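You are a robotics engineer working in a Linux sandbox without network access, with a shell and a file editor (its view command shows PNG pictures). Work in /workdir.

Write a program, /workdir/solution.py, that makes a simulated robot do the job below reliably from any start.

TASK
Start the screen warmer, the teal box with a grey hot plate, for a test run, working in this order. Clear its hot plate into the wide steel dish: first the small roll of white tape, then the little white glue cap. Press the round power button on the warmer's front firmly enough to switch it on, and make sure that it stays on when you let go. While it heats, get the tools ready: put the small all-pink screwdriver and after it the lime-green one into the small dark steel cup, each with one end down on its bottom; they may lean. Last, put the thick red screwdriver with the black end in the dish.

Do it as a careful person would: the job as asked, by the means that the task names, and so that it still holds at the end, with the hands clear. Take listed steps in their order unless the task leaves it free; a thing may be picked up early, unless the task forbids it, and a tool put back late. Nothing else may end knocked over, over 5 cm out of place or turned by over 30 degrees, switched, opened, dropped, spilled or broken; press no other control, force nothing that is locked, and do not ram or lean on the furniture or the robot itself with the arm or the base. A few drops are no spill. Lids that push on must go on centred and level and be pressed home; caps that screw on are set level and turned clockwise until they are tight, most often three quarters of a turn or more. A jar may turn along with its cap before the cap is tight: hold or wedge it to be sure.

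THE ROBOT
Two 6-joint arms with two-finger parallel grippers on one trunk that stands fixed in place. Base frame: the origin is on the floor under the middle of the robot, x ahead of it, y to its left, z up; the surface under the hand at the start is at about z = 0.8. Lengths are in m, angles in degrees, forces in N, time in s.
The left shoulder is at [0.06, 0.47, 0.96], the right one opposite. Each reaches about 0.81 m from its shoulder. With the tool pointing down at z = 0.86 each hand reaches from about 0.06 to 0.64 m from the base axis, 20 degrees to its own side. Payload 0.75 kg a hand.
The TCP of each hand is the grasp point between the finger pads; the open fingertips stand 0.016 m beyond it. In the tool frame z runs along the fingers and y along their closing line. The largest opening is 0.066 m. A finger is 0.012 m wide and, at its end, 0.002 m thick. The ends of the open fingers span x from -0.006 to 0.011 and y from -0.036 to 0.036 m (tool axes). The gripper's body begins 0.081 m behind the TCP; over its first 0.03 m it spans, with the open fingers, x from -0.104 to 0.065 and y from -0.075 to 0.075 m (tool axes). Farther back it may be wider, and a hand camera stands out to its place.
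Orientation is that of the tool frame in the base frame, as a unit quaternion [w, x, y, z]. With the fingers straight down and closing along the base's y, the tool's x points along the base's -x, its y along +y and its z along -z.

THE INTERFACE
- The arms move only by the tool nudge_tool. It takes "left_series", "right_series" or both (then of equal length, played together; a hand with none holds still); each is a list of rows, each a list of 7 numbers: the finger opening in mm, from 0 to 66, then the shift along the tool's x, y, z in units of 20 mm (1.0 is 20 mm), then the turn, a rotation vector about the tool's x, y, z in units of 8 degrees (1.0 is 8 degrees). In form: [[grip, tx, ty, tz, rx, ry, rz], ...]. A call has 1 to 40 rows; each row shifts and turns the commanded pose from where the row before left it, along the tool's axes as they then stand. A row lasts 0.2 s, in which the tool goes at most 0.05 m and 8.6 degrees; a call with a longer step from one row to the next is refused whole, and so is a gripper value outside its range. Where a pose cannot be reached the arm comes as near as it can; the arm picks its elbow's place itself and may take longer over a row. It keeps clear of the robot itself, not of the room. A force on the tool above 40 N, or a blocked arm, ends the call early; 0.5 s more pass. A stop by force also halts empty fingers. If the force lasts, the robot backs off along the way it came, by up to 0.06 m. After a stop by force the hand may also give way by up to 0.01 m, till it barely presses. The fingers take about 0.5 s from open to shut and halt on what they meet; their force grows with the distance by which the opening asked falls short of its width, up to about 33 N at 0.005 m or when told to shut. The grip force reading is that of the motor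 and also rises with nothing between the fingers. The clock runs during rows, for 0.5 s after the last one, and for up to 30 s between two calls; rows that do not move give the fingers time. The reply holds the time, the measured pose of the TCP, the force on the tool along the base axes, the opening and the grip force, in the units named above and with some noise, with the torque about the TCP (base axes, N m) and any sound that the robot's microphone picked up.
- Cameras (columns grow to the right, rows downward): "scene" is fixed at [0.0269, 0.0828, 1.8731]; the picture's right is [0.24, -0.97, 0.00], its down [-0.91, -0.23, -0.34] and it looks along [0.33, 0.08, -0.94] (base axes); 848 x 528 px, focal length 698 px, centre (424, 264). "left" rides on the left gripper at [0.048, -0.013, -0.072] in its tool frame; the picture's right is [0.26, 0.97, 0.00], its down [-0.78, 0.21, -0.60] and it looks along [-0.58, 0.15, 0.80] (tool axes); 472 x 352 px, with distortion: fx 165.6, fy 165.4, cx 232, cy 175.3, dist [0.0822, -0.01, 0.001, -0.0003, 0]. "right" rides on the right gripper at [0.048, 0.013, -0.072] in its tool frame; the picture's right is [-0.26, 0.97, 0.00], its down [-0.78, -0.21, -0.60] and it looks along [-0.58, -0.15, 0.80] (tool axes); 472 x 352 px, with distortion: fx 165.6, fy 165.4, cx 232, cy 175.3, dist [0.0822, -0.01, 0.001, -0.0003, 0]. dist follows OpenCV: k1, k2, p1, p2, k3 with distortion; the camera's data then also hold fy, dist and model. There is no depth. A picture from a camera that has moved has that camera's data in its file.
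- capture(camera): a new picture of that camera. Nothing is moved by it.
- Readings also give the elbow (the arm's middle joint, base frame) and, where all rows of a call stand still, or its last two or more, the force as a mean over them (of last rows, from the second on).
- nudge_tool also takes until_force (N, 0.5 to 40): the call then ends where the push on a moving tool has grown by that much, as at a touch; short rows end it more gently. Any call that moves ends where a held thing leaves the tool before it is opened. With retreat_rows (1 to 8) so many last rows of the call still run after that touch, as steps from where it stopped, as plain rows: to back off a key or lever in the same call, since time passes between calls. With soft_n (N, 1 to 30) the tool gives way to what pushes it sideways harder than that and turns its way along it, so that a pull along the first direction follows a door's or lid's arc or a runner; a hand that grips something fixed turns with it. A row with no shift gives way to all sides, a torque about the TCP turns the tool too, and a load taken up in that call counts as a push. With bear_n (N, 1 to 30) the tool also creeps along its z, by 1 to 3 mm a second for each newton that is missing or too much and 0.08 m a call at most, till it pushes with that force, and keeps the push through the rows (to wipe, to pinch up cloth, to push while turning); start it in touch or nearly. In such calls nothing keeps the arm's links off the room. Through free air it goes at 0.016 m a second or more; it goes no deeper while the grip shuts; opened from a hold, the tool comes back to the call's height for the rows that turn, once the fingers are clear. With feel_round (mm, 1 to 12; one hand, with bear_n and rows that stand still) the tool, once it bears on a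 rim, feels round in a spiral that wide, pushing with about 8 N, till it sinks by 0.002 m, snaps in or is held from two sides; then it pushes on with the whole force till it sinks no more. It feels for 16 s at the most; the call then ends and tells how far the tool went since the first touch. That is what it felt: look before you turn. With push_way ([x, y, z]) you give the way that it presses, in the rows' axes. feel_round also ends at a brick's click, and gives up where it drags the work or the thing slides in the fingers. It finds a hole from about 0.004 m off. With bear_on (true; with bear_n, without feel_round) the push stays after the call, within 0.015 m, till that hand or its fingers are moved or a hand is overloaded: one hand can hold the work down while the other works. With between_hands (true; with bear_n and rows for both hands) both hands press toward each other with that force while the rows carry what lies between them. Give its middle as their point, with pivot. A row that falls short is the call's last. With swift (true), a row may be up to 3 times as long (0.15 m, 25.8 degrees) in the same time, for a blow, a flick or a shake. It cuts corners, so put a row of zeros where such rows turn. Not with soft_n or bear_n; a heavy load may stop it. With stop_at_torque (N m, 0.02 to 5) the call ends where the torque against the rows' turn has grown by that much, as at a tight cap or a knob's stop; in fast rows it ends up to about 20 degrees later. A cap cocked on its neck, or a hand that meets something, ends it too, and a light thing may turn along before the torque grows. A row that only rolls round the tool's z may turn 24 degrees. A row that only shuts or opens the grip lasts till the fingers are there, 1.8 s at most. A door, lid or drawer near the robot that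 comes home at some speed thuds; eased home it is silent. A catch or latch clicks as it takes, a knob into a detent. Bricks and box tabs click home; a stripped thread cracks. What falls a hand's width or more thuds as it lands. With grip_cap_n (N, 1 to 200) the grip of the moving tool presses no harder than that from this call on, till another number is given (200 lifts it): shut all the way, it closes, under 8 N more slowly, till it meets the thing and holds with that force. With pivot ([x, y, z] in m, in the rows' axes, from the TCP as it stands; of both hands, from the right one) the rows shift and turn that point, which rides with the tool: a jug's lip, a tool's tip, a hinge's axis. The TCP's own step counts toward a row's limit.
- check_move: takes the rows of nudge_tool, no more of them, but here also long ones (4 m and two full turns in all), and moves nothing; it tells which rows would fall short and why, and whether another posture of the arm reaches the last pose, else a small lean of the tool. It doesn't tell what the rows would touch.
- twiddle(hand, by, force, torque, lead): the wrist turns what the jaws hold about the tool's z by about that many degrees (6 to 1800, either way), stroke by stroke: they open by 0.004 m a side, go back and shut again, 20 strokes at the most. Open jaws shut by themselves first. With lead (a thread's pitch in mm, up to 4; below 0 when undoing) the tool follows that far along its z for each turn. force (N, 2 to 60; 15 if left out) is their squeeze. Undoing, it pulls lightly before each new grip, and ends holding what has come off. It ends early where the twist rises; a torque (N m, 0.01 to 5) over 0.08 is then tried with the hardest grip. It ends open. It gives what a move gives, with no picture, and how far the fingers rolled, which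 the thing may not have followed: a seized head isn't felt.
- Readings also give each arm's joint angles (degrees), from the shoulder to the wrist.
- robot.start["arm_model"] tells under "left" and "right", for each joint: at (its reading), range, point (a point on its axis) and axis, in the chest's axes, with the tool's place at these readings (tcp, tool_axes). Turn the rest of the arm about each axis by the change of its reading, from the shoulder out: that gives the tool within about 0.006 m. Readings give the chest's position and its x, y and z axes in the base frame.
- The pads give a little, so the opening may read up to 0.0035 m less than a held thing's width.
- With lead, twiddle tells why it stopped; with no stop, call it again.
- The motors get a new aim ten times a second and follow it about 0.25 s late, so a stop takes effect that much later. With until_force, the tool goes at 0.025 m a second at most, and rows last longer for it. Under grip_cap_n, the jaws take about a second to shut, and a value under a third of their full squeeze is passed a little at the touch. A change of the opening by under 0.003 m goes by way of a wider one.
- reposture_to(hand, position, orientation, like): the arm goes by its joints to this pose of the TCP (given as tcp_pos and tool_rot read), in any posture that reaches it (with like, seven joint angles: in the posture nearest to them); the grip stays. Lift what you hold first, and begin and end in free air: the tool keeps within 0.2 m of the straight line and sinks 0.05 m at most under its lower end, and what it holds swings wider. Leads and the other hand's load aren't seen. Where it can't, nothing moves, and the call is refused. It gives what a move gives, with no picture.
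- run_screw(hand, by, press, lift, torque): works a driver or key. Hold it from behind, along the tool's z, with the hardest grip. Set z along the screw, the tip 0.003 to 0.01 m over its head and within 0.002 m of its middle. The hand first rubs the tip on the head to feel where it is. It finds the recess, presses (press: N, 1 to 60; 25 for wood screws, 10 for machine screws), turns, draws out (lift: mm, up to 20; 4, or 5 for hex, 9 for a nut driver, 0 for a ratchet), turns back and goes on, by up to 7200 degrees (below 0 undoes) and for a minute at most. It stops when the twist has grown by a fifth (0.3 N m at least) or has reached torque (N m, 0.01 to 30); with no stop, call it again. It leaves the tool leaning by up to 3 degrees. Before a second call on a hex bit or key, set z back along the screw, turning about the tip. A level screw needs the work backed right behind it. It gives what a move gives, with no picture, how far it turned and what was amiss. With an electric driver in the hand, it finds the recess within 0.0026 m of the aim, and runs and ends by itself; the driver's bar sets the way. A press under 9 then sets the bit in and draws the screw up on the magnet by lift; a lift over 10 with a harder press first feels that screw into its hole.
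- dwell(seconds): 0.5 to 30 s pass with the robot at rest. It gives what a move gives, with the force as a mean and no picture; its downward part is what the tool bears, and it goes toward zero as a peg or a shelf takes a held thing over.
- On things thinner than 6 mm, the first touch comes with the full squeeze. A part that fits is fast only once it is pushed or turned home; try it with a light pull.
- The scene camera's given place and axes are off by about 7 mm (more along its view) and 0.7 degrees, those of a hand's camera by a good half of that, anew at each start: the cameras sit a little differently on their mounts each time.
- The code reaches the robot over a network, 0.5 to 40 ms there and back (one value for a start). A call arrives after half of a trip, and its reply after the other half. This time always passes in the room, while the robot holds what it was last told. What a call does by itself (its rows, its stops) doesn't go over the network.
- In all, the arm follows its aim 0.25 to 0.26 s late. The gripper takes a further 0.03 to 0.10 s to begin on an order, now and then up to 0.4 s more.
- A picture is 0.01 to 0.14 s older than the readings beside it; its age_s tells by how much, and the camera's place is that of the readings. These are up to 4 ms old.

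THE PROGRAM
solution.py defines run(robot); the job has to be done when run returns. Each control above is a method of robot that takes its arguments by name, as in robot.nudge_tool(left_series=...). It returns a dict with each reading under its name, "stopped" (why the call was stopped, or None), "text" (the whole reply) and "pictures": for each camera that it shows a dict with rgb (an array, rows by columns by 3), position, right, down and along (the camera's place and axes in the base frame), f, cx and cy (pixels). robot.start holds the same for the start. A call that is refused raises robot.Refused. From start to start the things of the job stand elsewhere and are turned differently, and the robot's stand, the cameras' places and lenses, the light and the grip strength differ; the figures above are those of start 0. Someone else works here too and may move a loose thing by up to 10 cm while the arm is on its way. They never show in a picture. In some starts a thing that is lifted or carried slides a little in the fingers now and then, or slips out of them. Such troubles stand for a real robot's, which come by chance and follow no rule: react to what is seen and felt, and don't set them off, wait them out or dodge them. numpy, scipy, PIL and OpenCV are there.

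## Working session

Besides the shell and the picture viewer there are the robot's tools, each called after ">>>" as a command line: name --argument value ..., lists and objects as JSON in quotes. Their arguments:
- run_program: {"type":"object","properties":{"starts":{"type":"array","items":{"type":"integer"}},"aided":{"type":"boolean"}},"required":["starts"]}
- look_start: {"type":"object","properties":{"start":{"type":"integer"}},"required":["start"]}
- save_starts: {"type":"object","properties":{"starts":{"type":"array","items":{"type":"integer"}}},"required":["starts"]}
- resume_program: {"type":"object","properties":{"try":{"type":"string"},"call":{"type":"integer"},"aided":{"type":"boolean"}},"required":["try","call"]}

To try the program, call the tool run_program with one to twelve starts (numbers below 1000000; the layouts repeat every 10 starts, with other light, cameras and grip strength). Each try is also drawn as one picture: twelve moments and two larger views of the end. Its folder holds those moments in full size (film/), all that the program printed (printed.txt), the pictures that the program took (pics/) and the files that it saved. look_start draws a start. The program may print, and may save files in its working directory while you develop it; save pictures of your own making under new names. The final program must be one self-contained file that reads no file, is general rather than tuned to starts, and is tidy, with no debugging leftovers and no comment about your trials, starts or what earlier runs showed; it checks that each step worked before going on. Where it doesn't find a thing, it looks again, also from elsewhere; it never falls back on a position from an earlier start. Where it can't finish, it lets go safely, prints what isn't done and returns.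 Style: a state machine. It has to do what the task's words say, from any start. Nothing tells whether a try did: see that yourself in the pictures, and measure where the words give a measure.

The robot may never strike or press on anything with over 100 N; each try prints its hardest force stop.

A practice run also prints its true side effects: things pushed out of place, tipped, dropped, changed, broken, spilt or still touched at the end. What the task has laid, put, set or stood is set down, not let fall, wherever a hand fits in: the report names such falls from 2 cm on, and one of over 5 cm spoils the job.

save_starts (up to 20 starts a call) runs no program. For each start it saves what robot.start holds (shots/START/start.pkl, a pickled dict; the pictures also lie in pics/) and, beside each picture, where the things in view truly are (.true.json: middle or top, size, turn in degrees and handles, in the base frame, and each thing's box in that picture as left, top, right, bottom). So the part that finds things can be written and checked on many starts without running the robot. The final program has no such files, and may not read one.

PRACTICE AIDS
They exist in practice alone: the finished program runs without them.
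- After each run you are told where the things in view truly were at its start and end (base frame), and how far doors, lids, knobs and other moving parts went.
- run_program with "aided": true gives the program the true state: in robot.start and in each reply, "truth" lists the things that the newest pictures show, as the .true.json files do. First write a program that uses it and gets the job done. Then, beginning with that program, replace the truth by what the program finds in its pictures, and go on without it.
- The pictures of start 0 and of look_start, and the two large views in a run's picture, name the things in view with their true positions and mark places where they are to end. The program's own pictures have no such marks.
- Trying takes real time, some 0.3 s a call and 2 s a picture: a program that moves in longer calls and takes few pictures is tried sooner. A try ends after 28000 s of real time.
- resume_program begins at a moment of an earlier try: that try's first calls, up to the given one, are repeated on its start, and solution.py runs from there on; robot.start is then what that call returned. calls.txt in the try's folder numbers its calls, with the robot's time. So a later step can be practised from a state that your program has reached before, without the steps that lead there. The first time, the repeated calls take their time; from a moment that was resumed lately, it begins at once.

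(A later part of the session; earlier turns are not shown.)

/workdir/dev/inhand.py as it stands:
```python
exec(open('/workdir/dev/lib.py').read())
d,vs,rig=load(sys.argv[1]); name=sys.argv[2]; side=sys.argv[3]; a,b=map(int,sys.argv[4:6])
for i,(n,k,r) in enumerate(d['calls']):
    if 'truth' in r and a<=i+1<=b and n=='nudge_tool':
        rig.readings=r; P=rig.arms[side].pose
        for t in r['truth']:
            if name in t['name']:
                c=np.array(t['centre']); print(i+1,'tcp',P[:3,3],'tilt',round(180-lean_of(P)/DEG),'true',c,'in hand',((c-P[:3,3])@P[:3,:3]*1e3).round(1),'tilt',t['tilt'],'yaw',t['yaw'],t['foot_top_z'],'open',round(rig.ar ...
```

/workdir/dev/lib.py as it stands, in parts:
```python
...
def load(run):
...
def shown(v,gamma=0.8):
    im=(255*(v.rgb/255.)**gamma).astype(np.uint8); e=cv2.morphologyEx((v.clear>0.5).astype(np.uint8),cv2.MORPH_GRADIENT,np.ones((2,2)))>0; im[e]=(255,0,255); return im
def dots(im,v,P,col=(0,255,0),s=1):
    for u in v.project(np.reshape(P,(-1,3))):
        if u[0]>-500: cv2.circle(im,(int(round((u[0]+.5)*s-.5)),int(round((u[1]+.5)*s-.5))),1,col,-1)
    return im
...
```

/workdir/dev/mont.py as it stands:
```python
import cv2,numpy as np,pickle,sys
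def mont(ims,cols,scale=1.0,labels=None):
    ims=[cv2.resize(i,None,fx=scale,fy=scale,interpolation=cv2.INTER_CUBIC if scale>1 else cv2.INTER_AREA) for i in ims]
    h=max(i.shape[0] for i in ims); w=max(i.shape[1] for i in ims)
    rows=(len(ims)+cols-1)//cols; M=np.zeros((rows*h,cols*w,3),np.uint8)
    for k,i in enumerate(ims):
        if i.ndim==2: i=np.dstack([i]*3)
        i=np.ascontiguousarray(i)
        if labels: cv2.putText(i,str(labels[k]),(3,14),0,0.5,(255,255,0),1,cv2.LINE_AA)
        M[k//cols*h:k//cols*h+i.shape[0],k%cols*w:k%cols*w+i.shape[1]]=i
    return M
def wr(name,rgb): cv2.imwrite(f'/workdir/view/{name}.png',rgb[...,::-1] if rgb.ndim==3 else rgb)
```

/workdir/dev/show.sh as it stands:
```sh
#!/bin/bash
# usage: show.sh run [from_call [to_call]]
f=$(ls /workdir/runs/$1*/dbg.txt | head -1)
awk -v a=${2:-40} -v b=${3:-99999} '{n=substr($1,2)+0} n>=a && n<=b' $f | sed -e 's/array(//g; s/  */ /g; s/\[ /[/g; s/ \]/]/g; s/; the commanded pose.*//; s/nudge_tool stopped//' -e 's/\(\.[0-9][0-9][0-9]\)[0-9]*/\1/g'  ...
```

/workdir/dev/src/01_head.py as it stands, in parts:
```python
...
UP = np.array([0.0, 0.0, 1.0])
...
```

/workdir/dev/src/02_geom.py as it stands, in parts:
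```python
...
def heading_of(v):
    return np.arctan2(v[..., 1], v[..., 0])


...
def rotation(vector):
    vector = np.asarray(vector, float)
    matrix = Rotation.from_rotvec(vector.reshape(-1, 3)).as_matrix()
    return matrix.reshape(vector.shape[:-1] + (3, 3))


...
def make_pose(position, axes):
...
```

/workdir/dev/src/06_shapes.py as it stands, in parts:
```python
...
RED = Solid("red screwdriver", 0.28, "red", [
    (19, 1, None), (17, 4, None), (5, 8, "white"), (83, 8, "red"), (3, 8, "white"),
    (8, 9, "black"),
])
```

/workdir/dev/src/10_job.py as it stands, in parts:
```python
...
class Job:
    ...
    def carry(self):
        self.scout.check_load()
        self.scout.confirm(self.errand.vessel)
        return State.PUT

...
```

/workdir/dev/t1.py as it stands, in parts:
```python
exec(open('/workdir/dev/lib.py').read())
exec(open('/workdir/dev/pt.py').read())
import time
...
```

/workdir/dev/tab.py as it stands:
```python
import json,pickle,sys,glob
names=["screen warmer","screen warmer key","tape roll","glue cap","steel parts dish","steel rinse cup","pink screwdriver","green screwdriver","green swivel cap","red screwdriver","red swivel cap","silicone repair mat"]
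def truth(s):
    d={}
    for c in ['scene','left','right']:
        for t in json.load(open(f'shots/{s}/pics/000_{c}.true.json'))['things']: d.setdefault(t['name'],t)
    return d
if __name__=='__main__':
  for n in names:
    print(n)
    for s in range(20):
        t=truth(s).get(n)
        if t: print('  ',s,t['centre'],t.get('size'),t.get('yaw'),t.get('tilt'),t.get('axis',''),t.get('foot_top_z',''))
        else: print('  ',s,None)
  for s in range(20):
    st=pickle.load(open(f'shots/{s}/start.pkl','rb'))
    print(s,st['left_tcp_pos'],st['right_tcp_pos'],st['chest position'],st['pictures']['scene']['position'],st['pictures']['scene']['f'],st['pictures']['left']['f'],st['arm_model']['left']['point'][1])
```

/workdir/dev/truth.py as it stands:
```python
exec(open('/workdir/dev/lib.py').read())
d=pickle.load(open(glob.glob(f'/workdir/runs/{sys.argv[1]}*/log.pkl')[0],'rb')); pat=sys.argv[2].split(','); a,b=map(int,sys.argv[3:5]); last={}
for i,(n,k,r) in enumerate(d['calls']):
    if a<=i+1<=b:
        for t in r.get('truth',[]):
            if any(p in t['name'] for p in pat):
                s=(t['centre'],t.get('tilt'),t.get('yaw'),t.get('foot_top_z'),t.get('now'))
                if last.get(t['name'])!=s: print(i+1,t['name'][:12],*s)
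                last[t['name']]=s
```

View /workdir/runs/009_start1/film.png

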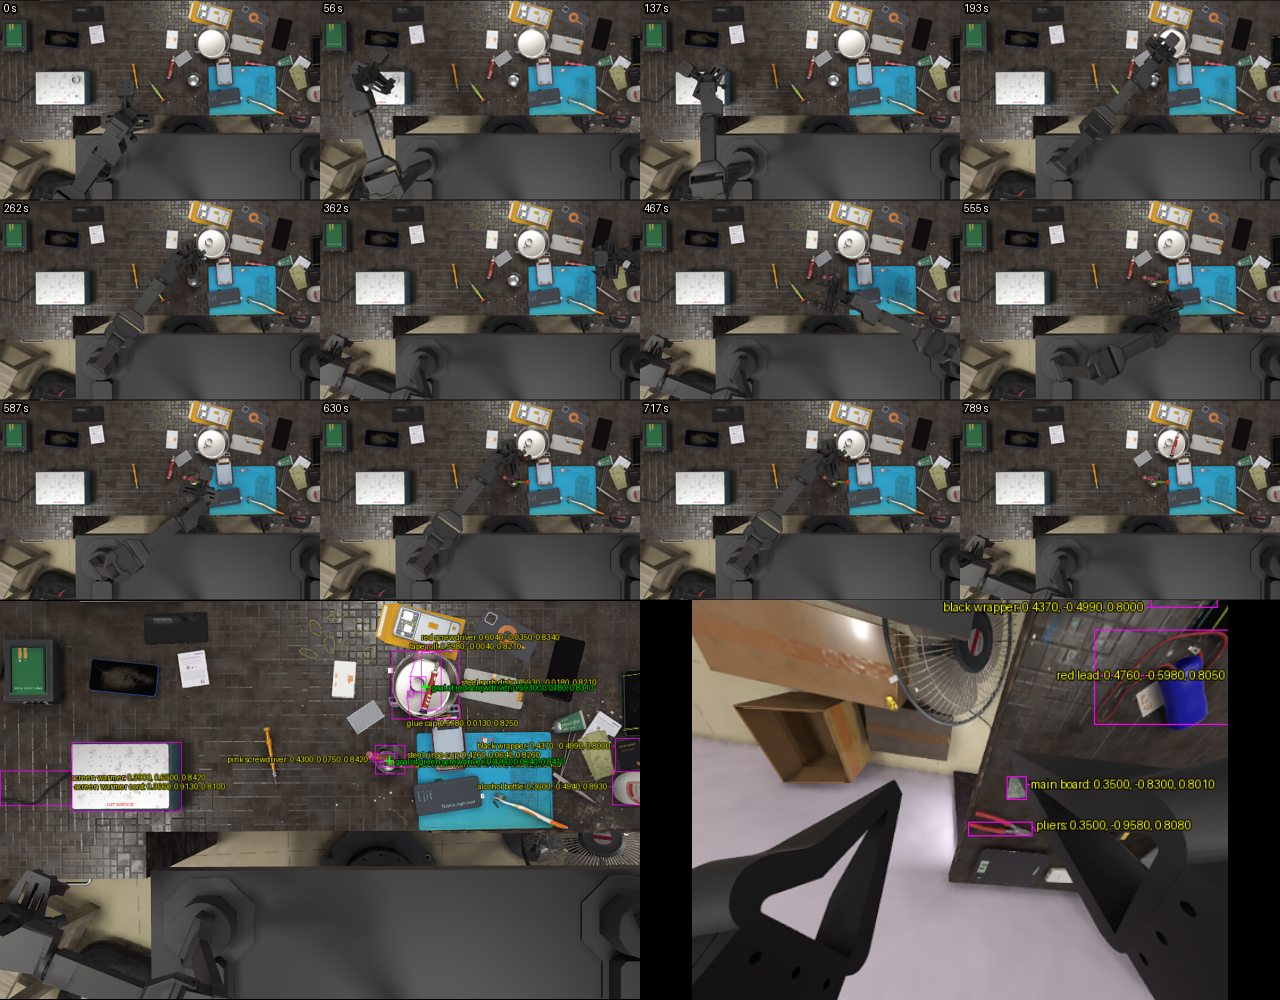

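```bash
cd /workdir && python3 dev/inhand.py 009_start1 "red screw" left 268 325; python3 dev/truth.py 009_start1 "red screw,green screw,pink screw" 225 345; python3 - <<'E'
exec(open('/workdir/dev/lib.py').read())
d,vs,rig=load('009_start1')
for i,(n,k,r) in enumerate(d['calls']):
    if 268<=i+1<=292:
        print(i+1,n,len(k.get('left_series',[])),round(r['clock'],1),r.get('left_opening'),r.get('left_grip_force'),r.get('left_tcp_pos'),r.get('heard'))
E
```

```text
268 tcp [0.469  0.1696 0.8204] tilt 29 true [0.499 0.164 0.808] in hand [-20.6   1.5  25.6] tilt 91 yaw -104.0 [0.796, 0.821] open 30.4 []
269 tcp [0.4691 0.1699 0.8204] tilt 29 true [0.499 0.164 0.808] in hand [-20.6   1.2  25.6] tilt 91 yaw -104.0 [0.796, 0.821] open 13.0 []
270 tcp [0.4676 0.1712 0.8496] tilt 28 true [0.498 0.165 0.837] in hand [-21.3   0.9  25.9] tilt 91 yaw -105.0 [0.824, 0.851] open 13.0 []
272 tcp [0.5045 0.0475 0.9318] tilt 34 true [0.503 0.053 0.898] in hand [-23.6   0.6  24.8] tilt 154 yaw -32.0 [0.837, 0.96] open 13.0 []
275 tcp [ 0.5698 -0.0245  0.9006] tilt 52 true [ 0.598 -0.04   0.903] in hand [-21.7   0.9  23.8] tilt 68 yaw -97.0 [0.868, 0.937] open 13.0 []
278 tcp [ 0.5654 -0.0205  0.9336] tilt 52 true [ 0.594 -0.036  0.935] in hand [-21.4   1.2  24.5] tilt 69 yaw -98.0 [0.902, 0.969] open 13.0 []
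280 tcp [0.4962 0.0537 0.9488] tilt 36 true [0.495 0.058 0.915] in hand [-23.4   0.8  24.7] tilt 156 yaw -30.0 [0.853, 0.977] open 13.0 []
284 tcp [0.4963 0.053  0.9839] tilt 36 true [0.495 0.057 0.95 ] in hand [-23.3   0.6  25. ] tilt 156 yaw -30.0 [0.888, 1.013] open 13.0 []
285 tcp [0.4715 0.1704 0.8631] tilt 29 true [0.502 0.164 0.851] in hand [-21.2   0.8  25.8] tilt 90 yaw -104.0 [0.839, 0.864] open 13.0 []
286 tcp [0.4692 0.1676 0.8259] tilt 29 true [0.5   0.161 0.814] in hand [-21.5   0.9  25.8] tilt 90 yaw -104.0 [0.802, 0.826] open 13.0 []
287 tcp [0.4698 0.1688 0.826 ] tilt 30 true [0.5   0.162 0.815] in hand [-21.5   0.5  24.8] tilt 90 yaw -104.0 [0.803, 0.826] open 13.0 []
288 tcp [0.4694 0.1686 0.8258] tilt 29 true [0.499 0.163 0.809] in hand [-18.    1.7  29.4] tilt 90 yaw -102.0 [0.797, 0.821] open 24.1 []
289 tcp [0.4597 0.173  0.8612] tilt 29 true [0.499 0.163 0.809] in hand [-9.8 -0.5 65.3] tilt 90 yaw -102.0 [0.797, 0.821] open 24.1 []
291 tcp [0.4818 0.1961 0.9238] tilt 21 true [0.499 0.163 0.809] in hand [ 12.7  21.7 118.1] tilt 90 yaw -102.0 [0.797, 0.821] open 24.1 []
292 tcp [0.4818 0.1958 0.9239] tilt 21 true [0.499 0.163 0.809] in hand [ 13.3  21.8 118. ] tilt 90 yaw -102.0 [0.797, 0.821] open 24.1 []
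293 tcp [0.4818 0.1958 0.9239] tilt 21 true [0.499 0.163 0.809] in hand [ 13.3  21.8 118. ] tilt 90 yaw -102.0 [0.797, 0.821] open 65.5 []
295 tcp [0.4497 0.1505 0.9347] tilt 19 true [0.499 0.163 0.809] in hand [ -6.2  11.2 135. ] tilt 90 yaw -102.0 [0.797, 0.821] open 65.5 []
298 tcp [0.4381 0.1757 0.8708] tilt 27 true [0.499 0.163 0.809] in hand [-27.4   0.1  83.3] tilt 90 yaw -102.0 [0.797, 0.821] open 65.5 []
299 tcp [0.4381 0.1755 0.8707] tilt 27 true [0.499 0.163 0.809] in hand [-27.4   0.3  83.2] tilt 90 yaw -102.0 [0.797, 0.821] open 65.5 []
300 tcp [0.4381 0.1755 0.8707] tilt 27 true [0.499 0.163 0.809] in hand [-27.4   0.2  83.2] tilt 90 yaw -102.0 [0.797, 0.821] open 29.5 []
302 tcp [0.4526 0.1737 0.8398] tilt 27 true [0.499 0.163 0.809] in hand [-28.3  -0.6  49.1] tilt 90 yaw -102.0 [0.797, 0.821] open 29.5 []
304 tcp [0.4571 0.1717 0.8303] tilt 27 true [0.499 0.163 0.809] in hand [-28.6   0.7  38.3] tilt 90 yaw -102.0 [0.797, 0.821] open 29.5 []
305 tcp [0.462  0.1715 0.8208] tilt 27 true [0.499 0.163 0.809] in hand [-28.4  -0.6  27.8] tilt 90 yaw -102.0 [0.797, 0.821] open 29.5 []
306 tcp [0.4619 0.1713 0.8207] tilt 27 true [0.499 0.163 0.809] in hand [-28.5  -0.3  27.7] tilt 90 yaw -102.0 [0.797, 0.821] open 29.5 []
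307 tcp [0.4625 0.1715 0.821 ] tilt 27 true [0.499 0.164 0.809] in hand [-27.6   0.4  27.7] tilt 91 yaw -103.0 [0.796, 0.821] open 13.0 []
308 tcp [0.4611 0.1726 0.851 ] tilt 27 true [0.498 0.165 0.838] in hand [-27.8   0.3  28.5] tilt 91 yaw -104.0 [0.825, 0.851] open 13.0 []
310 tcp [0.5026 0.0494 0.9373] tilt 33 true [0.501 0.059 0.898] in hand [-29.7   0.2  27.6] tilt 151 yaw -30.0 [0.837, 0.958] open 13.0 []
313 tcp [ 0.5673 -0.0237  0.8973] tilt 50 true [ 0.605 -0.035  0.901] in hand [-28.3   1.   27.6] tilt 68 yaw -92.0 [0.867, 0.936] open 13.0 []
316 tcp [ 0.5667 -0.0267  0.8992] tilt 50 true [ 0.604 -0.039  0.903] in hand [-28.6   0.2  27.2] tilt 69 yaw -93.0 [0.869, 0.936] open 13.0 []
317 tcp [ 0.5682 -0.0249  0.8773] tilt 49 true [ 0.606 -0.036  0.881] in hand [-28.8   1.2  27.1] tilt 69 yaw -92.0 [0.847, 0.914] open 13.0 []
318 tcp [ 0.5686 -0.0248  0.8618] tilt 50 true [ 0.606 -0.036  0.865] in hand [-28.1   1.   27.3] tilt 69 yaw -92.0 [0.832, 0.899] open 13.0 []
319 tcp [ 0.5675 -0.0252  0.859 ] tilt 49 true [ 0.605 -0.037  0.862] in hand [-28.2   0.8  27.5] tilt 69 yaw -93.0 [0.829, 0.896] open 13.0 []
320 tcp [ 0.5682 -0.026   0.8459] tilt 50 true [ 0.606 -0.038  0.85 ] in hand [-29.    0.4  27.3] tilt 69 yaw -92.0 [0.816, 0.883] open 13.0 []
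321 tcp [ 0.5681 -0.0251  0.8457] tilt 49 true [ 0.606 -0.037  0.849] in hand [-28.6   0.5  27.8] tilt 69 yaw -92.0 [0.816, 0.882] open 13.0 []
322 tcp [ 0.5679 -0.0253  0.8459] tilt 49 true [ 0.604 -0.035  0.834] in hand [-15.9   4.2  35.6] tilt 81 yaw -101.0 [0.814, 0.855] open 24.1 []
323 tcp [ 0.5491 -0.0153  0.8876] tilt 49 true [ 0.604 -0.035  0.834] in hand [ 1.6  6.7 79. ] tilt 81 yaw -101.0 [0.814, 0.855] open 24.1 []
324 tcp [0.5794 0.0688 0.9213] tilt 41 true [ 0.604 -0.035  0.834] in hand [ 24.4   6.  135.5] tilt 81 yaw -101.0 [0.814, 0.855] open 24.1 []
325 tcp [0.5794 0.0688 0.9212] tilt 40 true [ 0.604 -0.035  0.834] in hand [ 24.5   6.1 135.4] tilt 81 yaw -101.0 [0.814, 0.855] open 24.1 []
225 pink screwdr [0.428, 0.075, 0.842] 137 72.0 [0.8, 0.884] None
225 green screwd [0.42, 0.053, 0.893] 157 -94.0 [0.84, 0.945] None
225 red screwdri [0.499, 0.164, 0.808] 91 -104.0 [0.796, 0.821] None
226 green screwd [0.414, 0.054, 0.868] 157 -94.0 [0.815, 0.921] None
227 green screwd [0.41, 0.055, 0.852] 151 -94.0 [0.801, 0.902] None
228 green screwd [0.41, 0.055, 0.852] 150 -94.0 [0.801, 0.902] None
229 pink screwdr [0.43, 0.075, 0.842] 138 72.0 [0.8, 0.884] None
229 green screwd [0.417, 0.051, 0.846] 140 -99.0 [0.8, 0.892] None
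230 green screwd [0.416, 0.051, 0.846] 140 -91.0 [0.8, 0.892] None
270 red screwdri [0.498, 0.165, 0.837] 91 -105.0 [0.824, 0.851] None
272 red screwdri [0.503, 0.053, 0.898] 154 -32.0 [0.837, 0.96] None
273 red screwdri [0.503, 0.053, 0.898] 154 -32.0 [0.836, 0.96] None
275 red screwdri [0.598, -0.04, 0.903] 68 -97.0 [0.868, 0.937] None
277 red screwdri [0.599, -0.041, 0.903] 68 -97.0 [0.868, 0.937] None
278 red screwdri [0.594, -0.036, 0.935] 69 -98.0 [0.902, 0.969] None
280 red screwdri [0.495, 0.058, 0.915] 156 -30.0 [0.853, 0.977] None
283 red screwdri [0.495, 0.058, 0.913] 156 -30.0 [0.851, 0.975] None
284 red screwdri [0.495, 0.057, 0.95] 156 -30.0 [0.888, 1.013] None
285 red screwdri [0.502, 0.164, 0.851] 90 -104.0 [0.839, 0.864] None
286 red screwdri [0.5, 0.161, 0.814] 90 -104.0 [0.802, 0.826] None
287 red screwdri [0.5, 0.162, 0.815] 90 -104.0 [0.803, 0.826] None
288 red screwdri [0.499, 0.163, 0.809] 90 -102.0 [0.797, 0.821] None
307 red screwdri [0.499, 0.164, 0.809] 91 -103.0 [0.796, 0.821] None
308 red screwdri [0.498, 0.165, 0.838] 91 -104.0 [0.825, 0.851] None
310 red screwdri [0.501, 0.059, 0.898] 151 -30.0 [0.837, 0.958] None
313 red screwdri [0.605, -0.035, 0.901] 68 -92.0 [0.867, 0.936] None
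314 red screwdri [0.605, -0.035, 0.902] 68 -92.0 [0.867, 0.936] None
316 red screwdri [0.604, -0.039, 0.903] 69 -93.0 [0.869, 0.936] None
317 red screwdri [0.606, -0.036, 0.881] 69 -92.0 [0.847, 0.914] None
318 red screwdri [0.606, -0.036, 0.865] 69 -92.0 [0.832, 0.899] None
319 red screwdri [0.605, -0.037, 0.862] 69 -93.0 [0.829, 0.896] None
320 red screwdri [0.606, -0.038, 0.85] 69 -92.0 [0.816, 0.883] None
321 red screwdri [0.606, -0.037, 0.849] 69 -92.0 [0.816, 0.882] None
322 red screwdri [0.604, -0.035, 0.834] 81 -101.0 [0.814, 0.855] None
268 nudge_tool 2 620.6 0.0304 0.0 [0.4662, 0.1671, 0.8219] None
269 nudge_tool 3 622.2 0.013 23.9 [0.4663, 0.1674, 0.8219] None
270 nudge_tool 8 624.3 0.013 23.7 [0.4653, 0.1693, 0.8511] NoneTraceback (most recent call last):
  File "<stdin>", line 5, in <module>
KeyError: 'clock'
```

```bash
cd /workdir && cat runs/009_start2/printed.txt; dev/show.sh 009_start2 0 99999 'moved|viewpoint|gone|step|NEXT| 0.0 None|push|=====|follow|CHECK' | cut -c1-150
```

```text
Setback while trying to put the tape roll in the dish: the right arm stopped in row 35 (right hand): the arm was blocked; the commanded pose is now the measured one
The job is done.
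[1 8s] STOPPED  in row 35 (right hand): the arm was blocked
[1 8s] SETBACK the right arm stopped in row 35 (right hand): the arm was blocked
[42 99s] match screen warmer on None 0.71 ([0.393, 0.648, 0.842]), [-0., 0., 1.])) [0]
[42 99s] match screen warmer on None 0.72 ([0.393, 0.647, 0.843]), [-0., 0., 1.])) [13, 14, 15, 16]
[42 99s] match steel dish on None 0.56 ([0.595, -0.019, 0.821]), [0., 0., 1.])) [0]
[42 99s] match steel dish on None 0.52 ([0.595, -0.019, 0.820]), [0., 0., 1.])) [13, 14, 15, 16]
[42 99s] match steel cup on None 0.53 ([0.415 , 0.086, 0.826]), [0., 0., 1.])) [0]
[42 99s] match steel cup on None 0.47 ([0.414, 0.086, 0.825]), [0., 0., 1.])) [13, 14, 15, 16]
[42 99s] match pink screwdriver on None 0.56 ([0.497, -0.226, 0.808]), [0.1 , 0.99, 0.12])) [0]
[42 99s] match pink screwdriver on steel dish 0.14 ([0.471, -0.030, 0.838]), [0.94, 0. , -0.33])) [0]
[42 99s] match pink screwdriver on None 0.6 ([0.497, -0.228, 0.807]), [0.15, 0.99, -0.02])) [13, 14, 15, 16]
[42 99s] match lime-green screwdriver on None 0.54 ([0.377, 0.233, 0.809]), [-0.81, -0.59, 0.06])) [0]
[42 99s] match lime-green screwdriver on None 0.61 ([0.378, 0.234, 0.808]), [-0.81, -0.59, 0.03])) [13, 14, 15, 16]
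[42 99s] match red screwdriver on None 0.43 ([0.492, 0.164, 0.808]), [-0.97, 0.24, 0.08])) [0]
[42 99s] match red screwdriver on None 0.47 ([0.492, 0.165, 0.808]), [-0.97, 0.24, 0.04])) [13, 14, 15, 16]
[42 99s] table 0.799 0.801
[50 137s] match tape roll on screen warmer 0.61 ([0.428 , 0.577, 0.892]), [0., 0., 1.])) [17, 18, 19, 20]
[50 137s] match glue cap on screen warmer 0.43 ([0.359, 0.578, 0.894]), [0., 0., 1.])) [17, 18, 19, 20]
[56 154s] match tape roll on screen warmer 0.41 ([0.428, 0.578 , 0.892]), [0., 0., 1.])) [22, 23, 24]
[56 154s] plans [1.88 2.43]
[56 154s] grasp [2.519 43.878 -54.043] place [2.832 11.788 -40.262 0. 0.]
[66 178s] gripped 0.031 0.033 13.4
[68 180s] load tape roll 0.57 0.031 [0.613 0.477 -0.639 -0. 0.090 -0.589] 27
[71 187s] replan 1.58 [2.545 12.720 -40.686 0. 0.]
[73 194s] load tape roll 0.65 0.031 [1.731 0.153 2.489 -0. -1.482 -0.099] 30
[90 228s] match steel dish on None 0.56 ([0.595, -0.020, 0.820]), [0., 0., 1.])) [32, 33, 34]
[90 228s] match tape roll on steel dish 0.48 ([0.597, -0.007, 0.821]), [0., 0., 1.])) [32, 33]
[96 243s] match glue cap on screen warmer 0.38 ([0.358, 0.578, 0.895]), [0., 0., 1.])) [36, 37, 38]
[96 243s] plans [1.27 1.93]
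[96 243s] grasp [3.338 39.405 161.191] place [-18.201 32.643 -59.727 0. 0.]
[107 271s] gripped 0.011 0.012 12.9
[109 273s] load glue cap 0.19 0.011 [-1.426 -0.158 0.546 -0. 1.932 0.258] 41
[112 278s] replan 1.15 [-18.142 32.649 -59.399 0. 0.]
[114 286s] load glue cap 0.5 0.011 [0.544 0.598 2.291 -0. 6.524 0.658] 44
[132 323s] match steel dish on None 0.56 ([0.595, -0.019, 0.820]), [0., 0., 1.])) [46, 47, 48]
[132 323s] match tape roll on steel dish 0.46 ([0.597, -0.006, 0.821]), [0., 0., 1.])) [46, 47]
[132 323s] match glue cap on steel dish 0.4 ([0.575, 0.012, 0.825]), [0., 0., 1.])) [46, 47]
[137 338s] button 0.690 [0.313 0.568 0.838] [50, 51]
[137 338s] display [11. 12. 13. 15.] 51
[146 353s] SOUND ['heard: click']
[153 365s] display [31. 91. 249. 254.] 52
[160 381s] match pink screwdriver on None 0.59 ([0.497, -0.227, 0.806]), [0.15, 0.99, -0.02])) [54, 55, 56]
[160 381s] plans [0.57 0.58]
[160 381s] grasp [21.471 86.579 -0.101] place [-8.362 -14.521 57.529 35.858 15.344]
[173 407s] gripped 0.010 0.012 21.5
[175 409s] load pink screwdriver 0.65 0.010 [-3.908 0.153 3.254 0. -1.129 0.103] 59
[178 416s] replan 0.34 [-12.922 -10.712 45.617 35.670 -5.449]
[180 425s] load pink screwdriver 0.61 0.010 [0.062 0.590 3.188 0. -0.270 0.000] 62
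[200 462s] match steel cup on None 0.42 ([0.415 , 0.087, 0.825]), [0., 0., 1.])) [64, 65, 66]
[200 462s] match pink screwdriver on steel cup 0.6 ([0.427, 0.096, 0.845]), [0.5 , 0.47, 0.73])) [64, 65]
[208 488s] match lime-green screwdriver on None 0.59 ([0.376, 0.233, 0.808]), [-0.8 , -0.6 , 0.07])) [68, 69, 70]
[208 488s] plans [0.63 0.66]
[208 488s] grasp [14.060 51.123 -0.203] place [-16.683 3.042 54.565 15.079 -22.019]
[220 529s] gripped 0.011 0.013 24.1
[222 532s] load lime-green screwdriver 0.6 0.011 [-0.766 0.031 -0.018 -0. -4.336 0.219] 73
[225 538s] replan 0.59 [-16.885 -1.829 68.965 15.997 -15.397]
[227 545s] load lime-green screwdriver 0.56 0.011 [-0.171 0.654 -2.736 -0. -0.479 0.801] 76
[245 580s] match steel cup on None 0.33 ([0.415 , 0.086 , 0.826]), [0., 0., 1.])) [78, 79, 80]
[245 580s] match pink screwdriver on steel cup 0.48 ([0.428, 0.093, 0.847]), [0.43, 0.49, 0.76])) [78, 79]
[245 580s] match lime-green screwdriver on steel cup 0.6 ([0.416, 0.109, 0.853]), [0.04, 0.47, 0.88])) [78, 79]
[251 592s] match red screwdriver on None 0.46 ([0.493 , 0.165, 0.809]), [-0.97, 0.23, 0.03])) [82, 83, 84]
[251 592s] plans [1.12 1.19]
[251 592s] grasp [7.951 81.780 5.221] place [-50.538 -24.543 -172.605 115. 40.981]
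[262 622s] gripped 0.013 0.016 25.9
[264 624s] load red screwdriver 0.47 0.013 [-0.040 -0.094 4.063 -0. -6.404 -0.319] 87
[268 636s] replan 0.7 [-52.630 -18.565 -178.284 113.230 34.189]
[271 649s] load red screwdriver 0.46 0.013 [-0.169 0.079 -0.316 -0. -0.788 0.147] 90
[292 690s] match steel dish on None 0.52 ([0.594, -0.019, 0.821]), [0., 0., 1.])) [92, 93, 94]
[292 690s] match tape roll on steel dish 0.45 ([0.598 , -0.006, 0.821]), [0., 0., 1.])) [92, 93]
[292 690s] match glue cap on steel dish 0.39 ([0.575, 0.013, 0.825]), [0., 0., 1.])) [92, 93]
[292 690s] match red screwdriver on steel dish 0.38 ([0.613, -0.036, 0.830]), [-1. , -0.02, -0.07])) [92, 93]
[297 703s] match steel cup on None 0.3 ([0.415 , 0.085, 0.826]), [0., 0., 1.])) [95, 96, 97]
[297 703s] match pink screwdriver on steel cup 0.5 ([0.426, 0.093 , 0.845]), [0.45, 0.48, 0.76])) [95, 96]
[297 703s] match lime-green screwdriver on steel cup 0.55 ([0.416, 0.110, 0.852]), [0.09, 0.46, 0.89])) [95, 96]
[301 715s] button 0.693 [0.313 0.568 0.838] [98, 99]
[301 715s] display [35. 123. 254. 255.] 99
[302 719s] cpu 116.554
```

```bash
cd /workdir && python3 - <<'E'
exec(open('/workdir/dev/lib.py').read()); exec(open('/workdir/dev/pt.py').read())
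d,vs,rig=load('009_start1')
ims=[]
for name,pose,q,idx in d['stash']:
    if name==RED.name and len(idx)==1 and idx[0] in (94,97,98,107,110):
        v=vs[idx[0]]; im=shown(v)
        cam=(v.position-pose[:3,3])@pose[:3,:3]; S=rotation(heading_of(cam)*UP); P=make_pose(pose[:3,3],pose[:3,:3]@S)
        dots(im,v,carry(P,RED.marks['edge'][:,0])); cv2.putText(im,f'{idx[0]} {q:.2f}',(5,15),0,.5,(255,255,0)); ims.append(im)
ims.append(shown(vs[96])[:352,200:672])
wr('a',mont(ims,3))
E
for t in "tape" "glue cap"; do python3 dev/inhand.py 009_start0 "$t" left 50 200 | awk '$NF+0<40 || $(NF-1)+0<33' | cut -c1-150 | awk '{print}' | grep -E "open (31|11|30|10|12)\." ; done | sed -e 's/  */ /g' | head -40
```

```text
60 tcp [0.4276 0.5894 0.9014] tilt 44 true [0.426 0.58 0.891] in hand [ 0.4 -0.2 14.1] tilt 0 yaw -89.0 [0.884, 0.899] open 31.5 []
61 tcp [0.4267 0.5894 0.9364] tilt 44 true [0.425 0.58 0.926] in hand [ 0.4 -0.3 14.1] tilt 0 yaw -89.0 [0.919, 0.934] open 31.5 []
63 tcp [0.5123 0.0443 0.9131] tilt 35 true [0.511 0.031 0.905] in hand [ 5.7 4.3 13.9] tilt 79 yaw 145.0 [0.885, 0.925] open 31.5 []
66 tcp [ 0.5967 -0.0025 0.8827] tilt 44 true [ 0.598 -0.01 0.871] in hand [ 4. -4.8 12.5] tilt 0 yaw -29.0 [0.863, 0.878] open 31.5 []
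69 tcp [ 0.5974 -0.002 0.8875] tilt 43 true [ 0.599 -0.009 0.875] in hand [ 4.4 -4.5 13. ] tilt 1 yaw -30.0 [0.868, 0.883] open 31.5 []
70 tcp [ 0.5958 -0.0007 0.8673] tilt 44 true [ 0.597 -0.008 0.855] in hand [ 4.4 -4.8 12.7] tilt 0 yaw -30.0 [0.848, 0.862] open 31.5 []
71 tcp [ 0.5961 -0.0005 0.8473] tilt 43 true [ 0.597 -0.008 0.835] in hand [ 4.4 -5.2 12.8] tilt 1 yaw -30.0 [0.828, 0.843] open 31.5 []
72 tcp [0.5967 0.0003 0.8337] tilt 43 true [ 0.597 -0.007 0.821] in hand [ 5.1 -5.5 12.6] tilt 1 yaw -29.0 [0.814, 0.829] open 31.5 []
73 tcp [ 0.5975 -0.0006 0.8352] tilt 43 true [ 0.599 -0.008 0.823] in hand [ 4.1 -4.8 12.9] tilt 0 yaw -29.0 [0.815, 0.83] open 31.5 []
117 tcp [0.396 0.6727 0.9063] tilt 40 true [ 0.599 -0.008 0.821] in hand [244.4 665. -99.1] tilt 0 yaw -29.0 [0.814, 0.828] open 11.5 []
118 tcp [0.3948 0.673 0.9404] tilt 40 true [ 0.599 -0.008 0.821] in hand [267.9 665.3 -72.8] tilt 0 yaw -29.0 [0.814, 0.828] open 11.5 []
120 tcp [0.5132 0.0446 0.9132] tilt 35 true [ 0.599 -0.008 0.821] in hand [ 4.3 -71.7 116. ] tilt 0 yaw -29.0 [0.814, 0.828] open 11.5 []
123 tcp [0.5819 0.0182 0.8894] tilt 42 true [ 0.599 -0.008 0.821] in hand [22.3 3.6 71.7] tilt 0 yaw -29.0 [0.814, 0.828] open 11.5 []
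126 tcp [0.58 0.0224 0.8914] tilt 37 true [ 0.599 -0.008 0.821] in hand [14. 3.7 77.7] tilt 0 yaw -29.0 [0.814, 0.828] open 11.5 []
127 tcp [0.5817 0.0225 0.8734] tilt 37 true [ 0.599 -0.008 0.821] in hand [ 3.4 1.1 62.9] tilt 0 yaw -29.0 [0.814, 0.828] open 11.5 []
128 tcp [0.5807 0.0221 0.8712] tilt 37 true [ 0.599 -0.008 0.821] in hand [ 1.8 2.2 61.2] tilt 0 yaw -29.0 [0.814, 0.828] open 11.5 []
129 tcp [0.5801 0.0222 0.8526] tilt 37 true [ 0.599 -0.008 0.821] in hand [-9.7 2.7 46.5] tilt 0 yaw -29.0 [0.814, 0.828] open 11.5 []
130 tcp [0.5805 0.0225 0.8383] tilt 37 true [ 0.599 -0.008 0.821] in hand [-18.2 1.9 35.2] tilt 0 yaw -29.0 [0.814, 0.828] open 11.5 []
131 tcp [0.5809 0.022 0.8387] tilt 37 true [ 0.599 -0.008 0.821] in hand [-17.2 1.7 35.3] tilt 0 yaw -29.0 [0.814, 0.828] open 11.5 []
60 tcp [0.4276 0.5894 0.9014] tilt 44 true [0.355 0.58 0.895] in hand [ -9.7 -70.5 18.2] tilt 0 yaw -90.0 [0.884, 0.906] open 31.5 []
61 tcp [0.4267 0.5894 0.9364] tilt 44 true [0.355 0.58 0.895] in hand [ 14.5 -69.8 43.1] tilt 0 yaw -90.0 [0.884, 0.906] open 31.5 []
63 tcp [0.5123 0.0443 0.9131] tilt 35 true [0.355 0.58 0.895] in hand [-464.8 34. -308. ] tilt 0 yaw -90.0 [0.884, 0.906] open 31.5 []
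66 tcp [ 0.5967 -0.0025 0.8827] tilt 44 true [0.355 0.58 0.895] in hand [ 390.9 298. -395.3] tilt 0 yaw -90.0 [0.884, 0.906] open 31.5 []
69 tcp [ 0.5974 -0.002 0.8875] tilt 43 true [0.355 0.58 0.895] in hand [ 402.2 293.5 -386.8] tilt 0 yaw -90.0 [0.884, 0.906] open 31.5 []
70 tcp [ 0.5958 -0.0007 0.8673] tilt 44 true [0.355 0.58 0.895] in hand [ 383. 294.9 -402.9] tilt 0 yaw -90.0 [0.884, 0.906] open 31.5 []
71 tcp [ 0.5961 -0.0005 0.8473] tilt 43 true [0.355 0.58 0.895] in hand [ 374.6 293.9 -413.1] tilt 0 yaw -90.0 [0.884, 0.906] open 31.5 []
72 tcp [0.5967 0.0003 0.8337] tilt 43 true [0.355 0.58 0.895] in hand [ 363.5 297.5 -421.4] tilt 0 yaw -90.0 [0.884, 0.906] open 31.5 []
73 tcp [ 0.5975 -0.0006 0.8352] tilt 43 true [0.355 0.58 0.895] in hand [ 362.2 295.9 -425. ] tilt 0 yaw -90.0 [0.884, 0.906] open 31.5 []
117 tcp [0.396 0.6727 0.9063] tilt 40 true [0.392 0.67 0.897] in hand [3.1 3. 9.5] tilt 1 yaw -72.0 [0.886, 0.908] open 11.5 []
118 tcp [0.3948 0.673 0.9404] tilt 40 true [0.39 0.67 0.931] in hand [ 2.6 3.3 10.1] tilt 1 yaw -72.0 [0.92, 0.942] open 11.5 []
120 tcp [0.5132 0.0446 0.9132] tilt 35 true [0.512 0.034 0.906] in hand [ 4.1 3.5 11.7] tilt 76 yaw -162.0 [0.895, 0.917] open 11.5 []
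123 tcp [0.5819 0.0182 0.8894] tilt 42 true [0.581 0.01 0.878] in hand [ 2.6 -4.5 13. ] tilt 1 yaw 51.0 [0.867, 0.889] open 11.5 []
126 tcp [0.58 0.0224 0.8914] tilt 37 true [0.578 0.015 0.88 ] in hand [ 2.5 -5.1 12.6] tilt 5 yaw 50.0 [0.868, 0.891] open 11.5 []
127 tcp [0.5817 0.0225 0.8734] tilt 37 true [0.58 0.015 0.862] in hand [ 2.2 -5. 12.6] tilt 5 yaw 50.0 [0.85, 0.873] open 11.5 []
128 tcp [0.5807 0.0221 0.8712] tilt 37 true [0.579 0.015 0.859] in hand [ 3. -4.8 13. ] tilt 6 yaw 51.0 [0.848, 0.871] open 11.5 []
129 tcp [0.5801 0.0222 0.8526] tilt 37 true [0.579 0.015 0.841] in hand [ 2.3 -4.2 12.8] tilt 6 yaw 50.0 [0.829, 0.852] open 11.5 []
130 tcp [0.5805 0.0225 0.8383] tilt 37 true [0.579 0.015 0.826] in hand [ 2.7 -4.7 13.5] tilt 5 yaw 50.0 [0.815, 0.838] open 11.5 []
131 tcp [0.5809 0.022 0.8387] tilt 37 true [0.58 0.015 0.827] in hand [ 2.6 -4. 12.8] tilt 5 yaw 50.0 [0.815, 0.839] open 11.5 []
```

View /workdir/view/a.png

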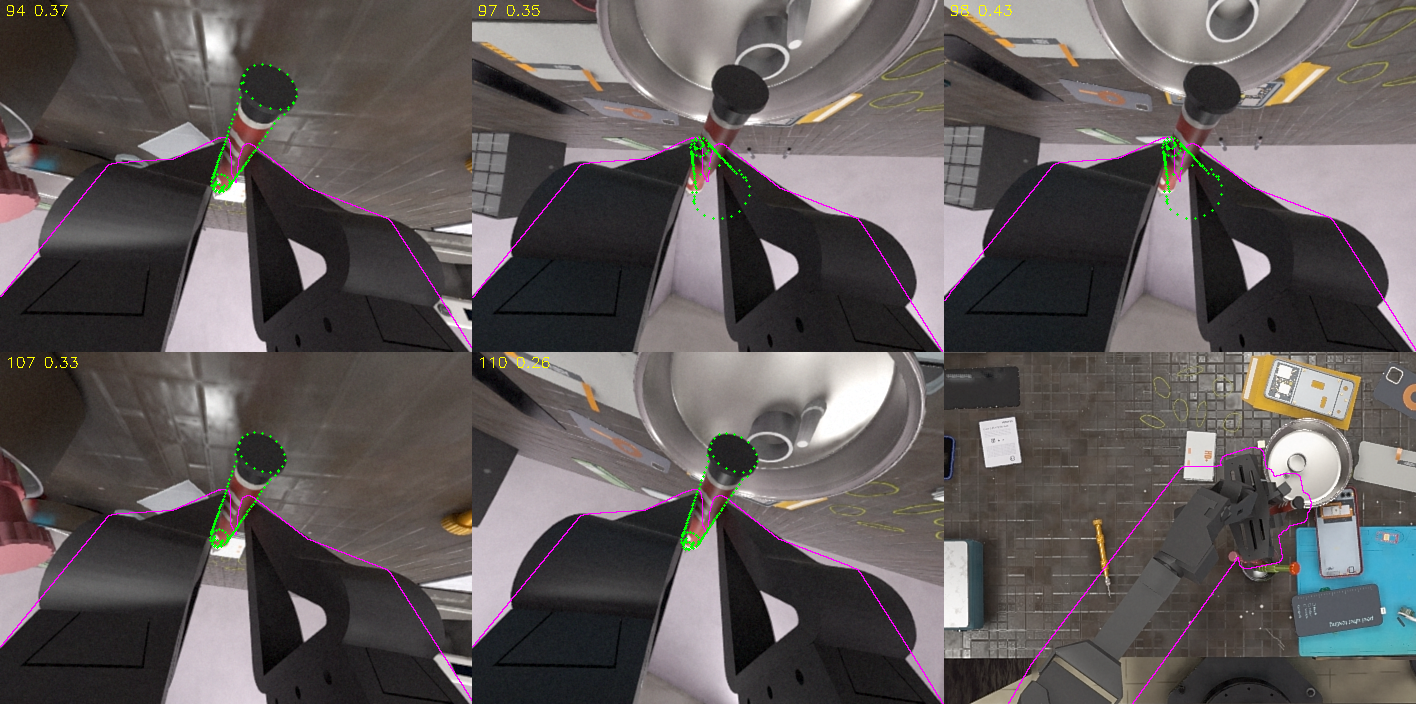

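```bash
cd /workdir && dev/show.sh 009_start0 0 99999 'moved|viewpoint|gone|step|NEXT| 0.0 None|push|match|follow|CHECK' | grep -E "load|grasp|SETB" | cut -c1-130; for t in "pink screw:right" "green screw:right" "green screw:left" "red screw:left"; do echo $t; python3 dev/inhand.py 009_start0 "${t%:*}" ${t#*:} 150 500 | grep -E "open (10|11|12|13)\." | sed -e 's/  */ /g; s/tcp.*true//' | awk 'NR%2==1'; done | cut -c1-110 | awk '!/[0-9][0-9][0-9]\.[0-9]* .*\] tilt/'
```

```text
[50 138s] grasp [2.519 43.984 -98.377] place [1.980 11.763 -40.217 0. 0.]
[62 165s] load tape roll 0.43 0.031 [-0.177 0.346 0.731 0. 0.013 -0.124] 27
[67 180s] load tape roll 0.47 0.031 [0.054 -0.058 2.663 0. -0.857 0.106] 30
[107 269s] grasp [3.920 40.278 176.009] place [-15.678 31.048 -56.887 0. 0.]
[119 299s] load glue cap 0.45 0.011 [-2.584 0.889 -0.539 -0. 2.065 0.927] 51
[124 312s] load glue cap 0.53 0.011 [-1.169 -0.333 4.084 -0. -5.271 -0.187] 54
[161 388s] SETBACK the warmer did not stay on
[194 442s] grasp [18.943 88.184 -0.020] place [-16.455 -3.810 9.210 35.868 1.484]
[208 472s] load pink screwdriver 0.54 0.010 [-0.498 -0.126 0.757 0. -4.012 -1.044] 73
[213 486s] load pink screwdriver 0.45 0.010 [1.741 -0.025 4.197 0. 1.366 -0.397] 76
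[239 543s] grasp [16.528 73.309 -0.077] place [-13.329 10.569 22.616 20.882 0.445]
[254 587s] load lime-green screwdriver 0.61 0.011 [0.643 1.077 -4.738 0. -0.351 0.556] 87
[259 598s] load lime-green screwdriver 0.54 0.011 [0.880 -0.747 1.488 0. -4.194 -0.338] 90
[331 788s] SETBACK the steel cup is not to be seen
[399 957s] grasp [15.782 66.711 -0.041] place [-47.799 27.825 127.998 114.244 0.449]
[412 989s] load red screwdriver 0.45 0.013 [-4.523 0.536 0.623 0. 5.245 0.237] 157
[419 1015s] load red screwdriver 0.49 0.013 [-0.949 0.429 0.969 0. 0.277 0.016] 160
pink screw:right
206  [ 0.501 -0.231 0.806] in hand [-17.5 -3.5 12. ] tilt 91 yaw 73.0 [0.799, 0.813] open 10.9 []
209  [0.361 0.054 0.906] in hand [-16.7 1.9 12.5] tilt 82 yaw 29.0 [0.893, 0.919] open 10.9 []
215  [0.343 0.095 0.922] in hand [-15.3 -0.5 13.1] tilt 152 yaw 6.0 [0.875, 0.97] open 10.5 []
217  [0.336 0.098 0.902] in hand [-15.1 -1.1 12.6] tilt 151 yaw 7.0 [0.854, 0.949] open 10.5 []
219  [0.335 0.099 0.901] in hand [-15.9 -0. 12.5] tilt 152 yaw 7.0 [0.854, 0.949] open 10.5 []
221  [0.325 0.095 0.854] in hand [-15.5 -0.4 12.7] tilt 151 yaw 7.0 [0.807, 0.902] open 10.5 []
green screw:right
green screw:left
252  [0.385 0.237 0.807] in hand [25.8 -0.1 15.5] tilt 93 yaw -142.0 [0.798, 0.816] open 11.5 []
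255  [0.306 0.159 0.88 ] in hand [30.5 -1.2 16.5] tilt 120 yaw -21.0 [0.847, 0.913] open 11.5 []
261  [0.326 0.099 0.918] in hand [29.5 0.1 14.9] tilt 155 yaw 23.0 [0.866, 0.97] open 11.5 []
263  [0.321 0.105 0.895] in hand [29.5 0.4 14.6] tilt 154 yaw 23.0 [0.843, 0.947] open 11.5 []
265  [0.316 0.107 0.866] in hand [29.7 0.7 14.5] tilt 154 yaw 23.0 [0.814, 0.918] open 11.5 []
267  [0.312 0.109 0.851] in hand [30.2 -0.3 12.6] tilt 149 yaw 23.0 [0.801, 0.901] open 11.5 []
red screw:left
261  [0.499 0.164 0.808] in hand [-12.6 -8.4 225.7] tilt 91 yaw -104.0 [0.796, 0.821] open 11.5 []
265  [0.499 0.164 0.808] in hand [-56.3 -20.3 194.2] tilt 91 yaw -104.0 [0.796, 0.821] open 11.5 []
267  [0.499 0.164 0.808] in hand [-67.7 -22.9 185.1] tilt 91 yaw -104.0 [0.796, 0.821] open 11.5 []
411  [0.498 0.162 0.835] in hand [19.5 3.1 16.8] tilt 91 yaw -104.0 [0.823, 0.848] open 13.3 []
414  [0.515 0.011 0.917] in hand [23.5 4.2 18.8] tilt 77 yaw -155.0 [0.892, 0.943] open 13.3 []
418  [ 0.605 -0.041 0.908] in hand [19.5 4.7 17.6] tilt 71 yaw -102.0 [0.877, 0.938] open 13.3 []
422  [ 0.606 -0.039 0.908] in hand [19.2 3.9 18.2] tilt 71 yaw -101.0 [0.878, 0.939] open 13.3 []
424  [ 0.605 -0.04 0.896] in hand [19.2 4.6 17.7] tilt 70 yaw -101.0 [0.865, 0.927] open 13.3 []
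426  [ 0.607 -0.038 0.889] in hand [19.8 4.1 17.6] tilt 71 yaw -101.0 [0.858, 0.92] open 13.3 []
428  [ 0.607 -0.039 0.873] in hand [19.4 4.4 17.5] tilt 70 yaw -101.0 [0.842, 0.904] open 13.3 []
430  [ 0.604 -0.039 0.855] in hand [19.2 4.6 17.7] tilt 71 yaw -102.0 [0.825, 0.885] open 13.3 []
```

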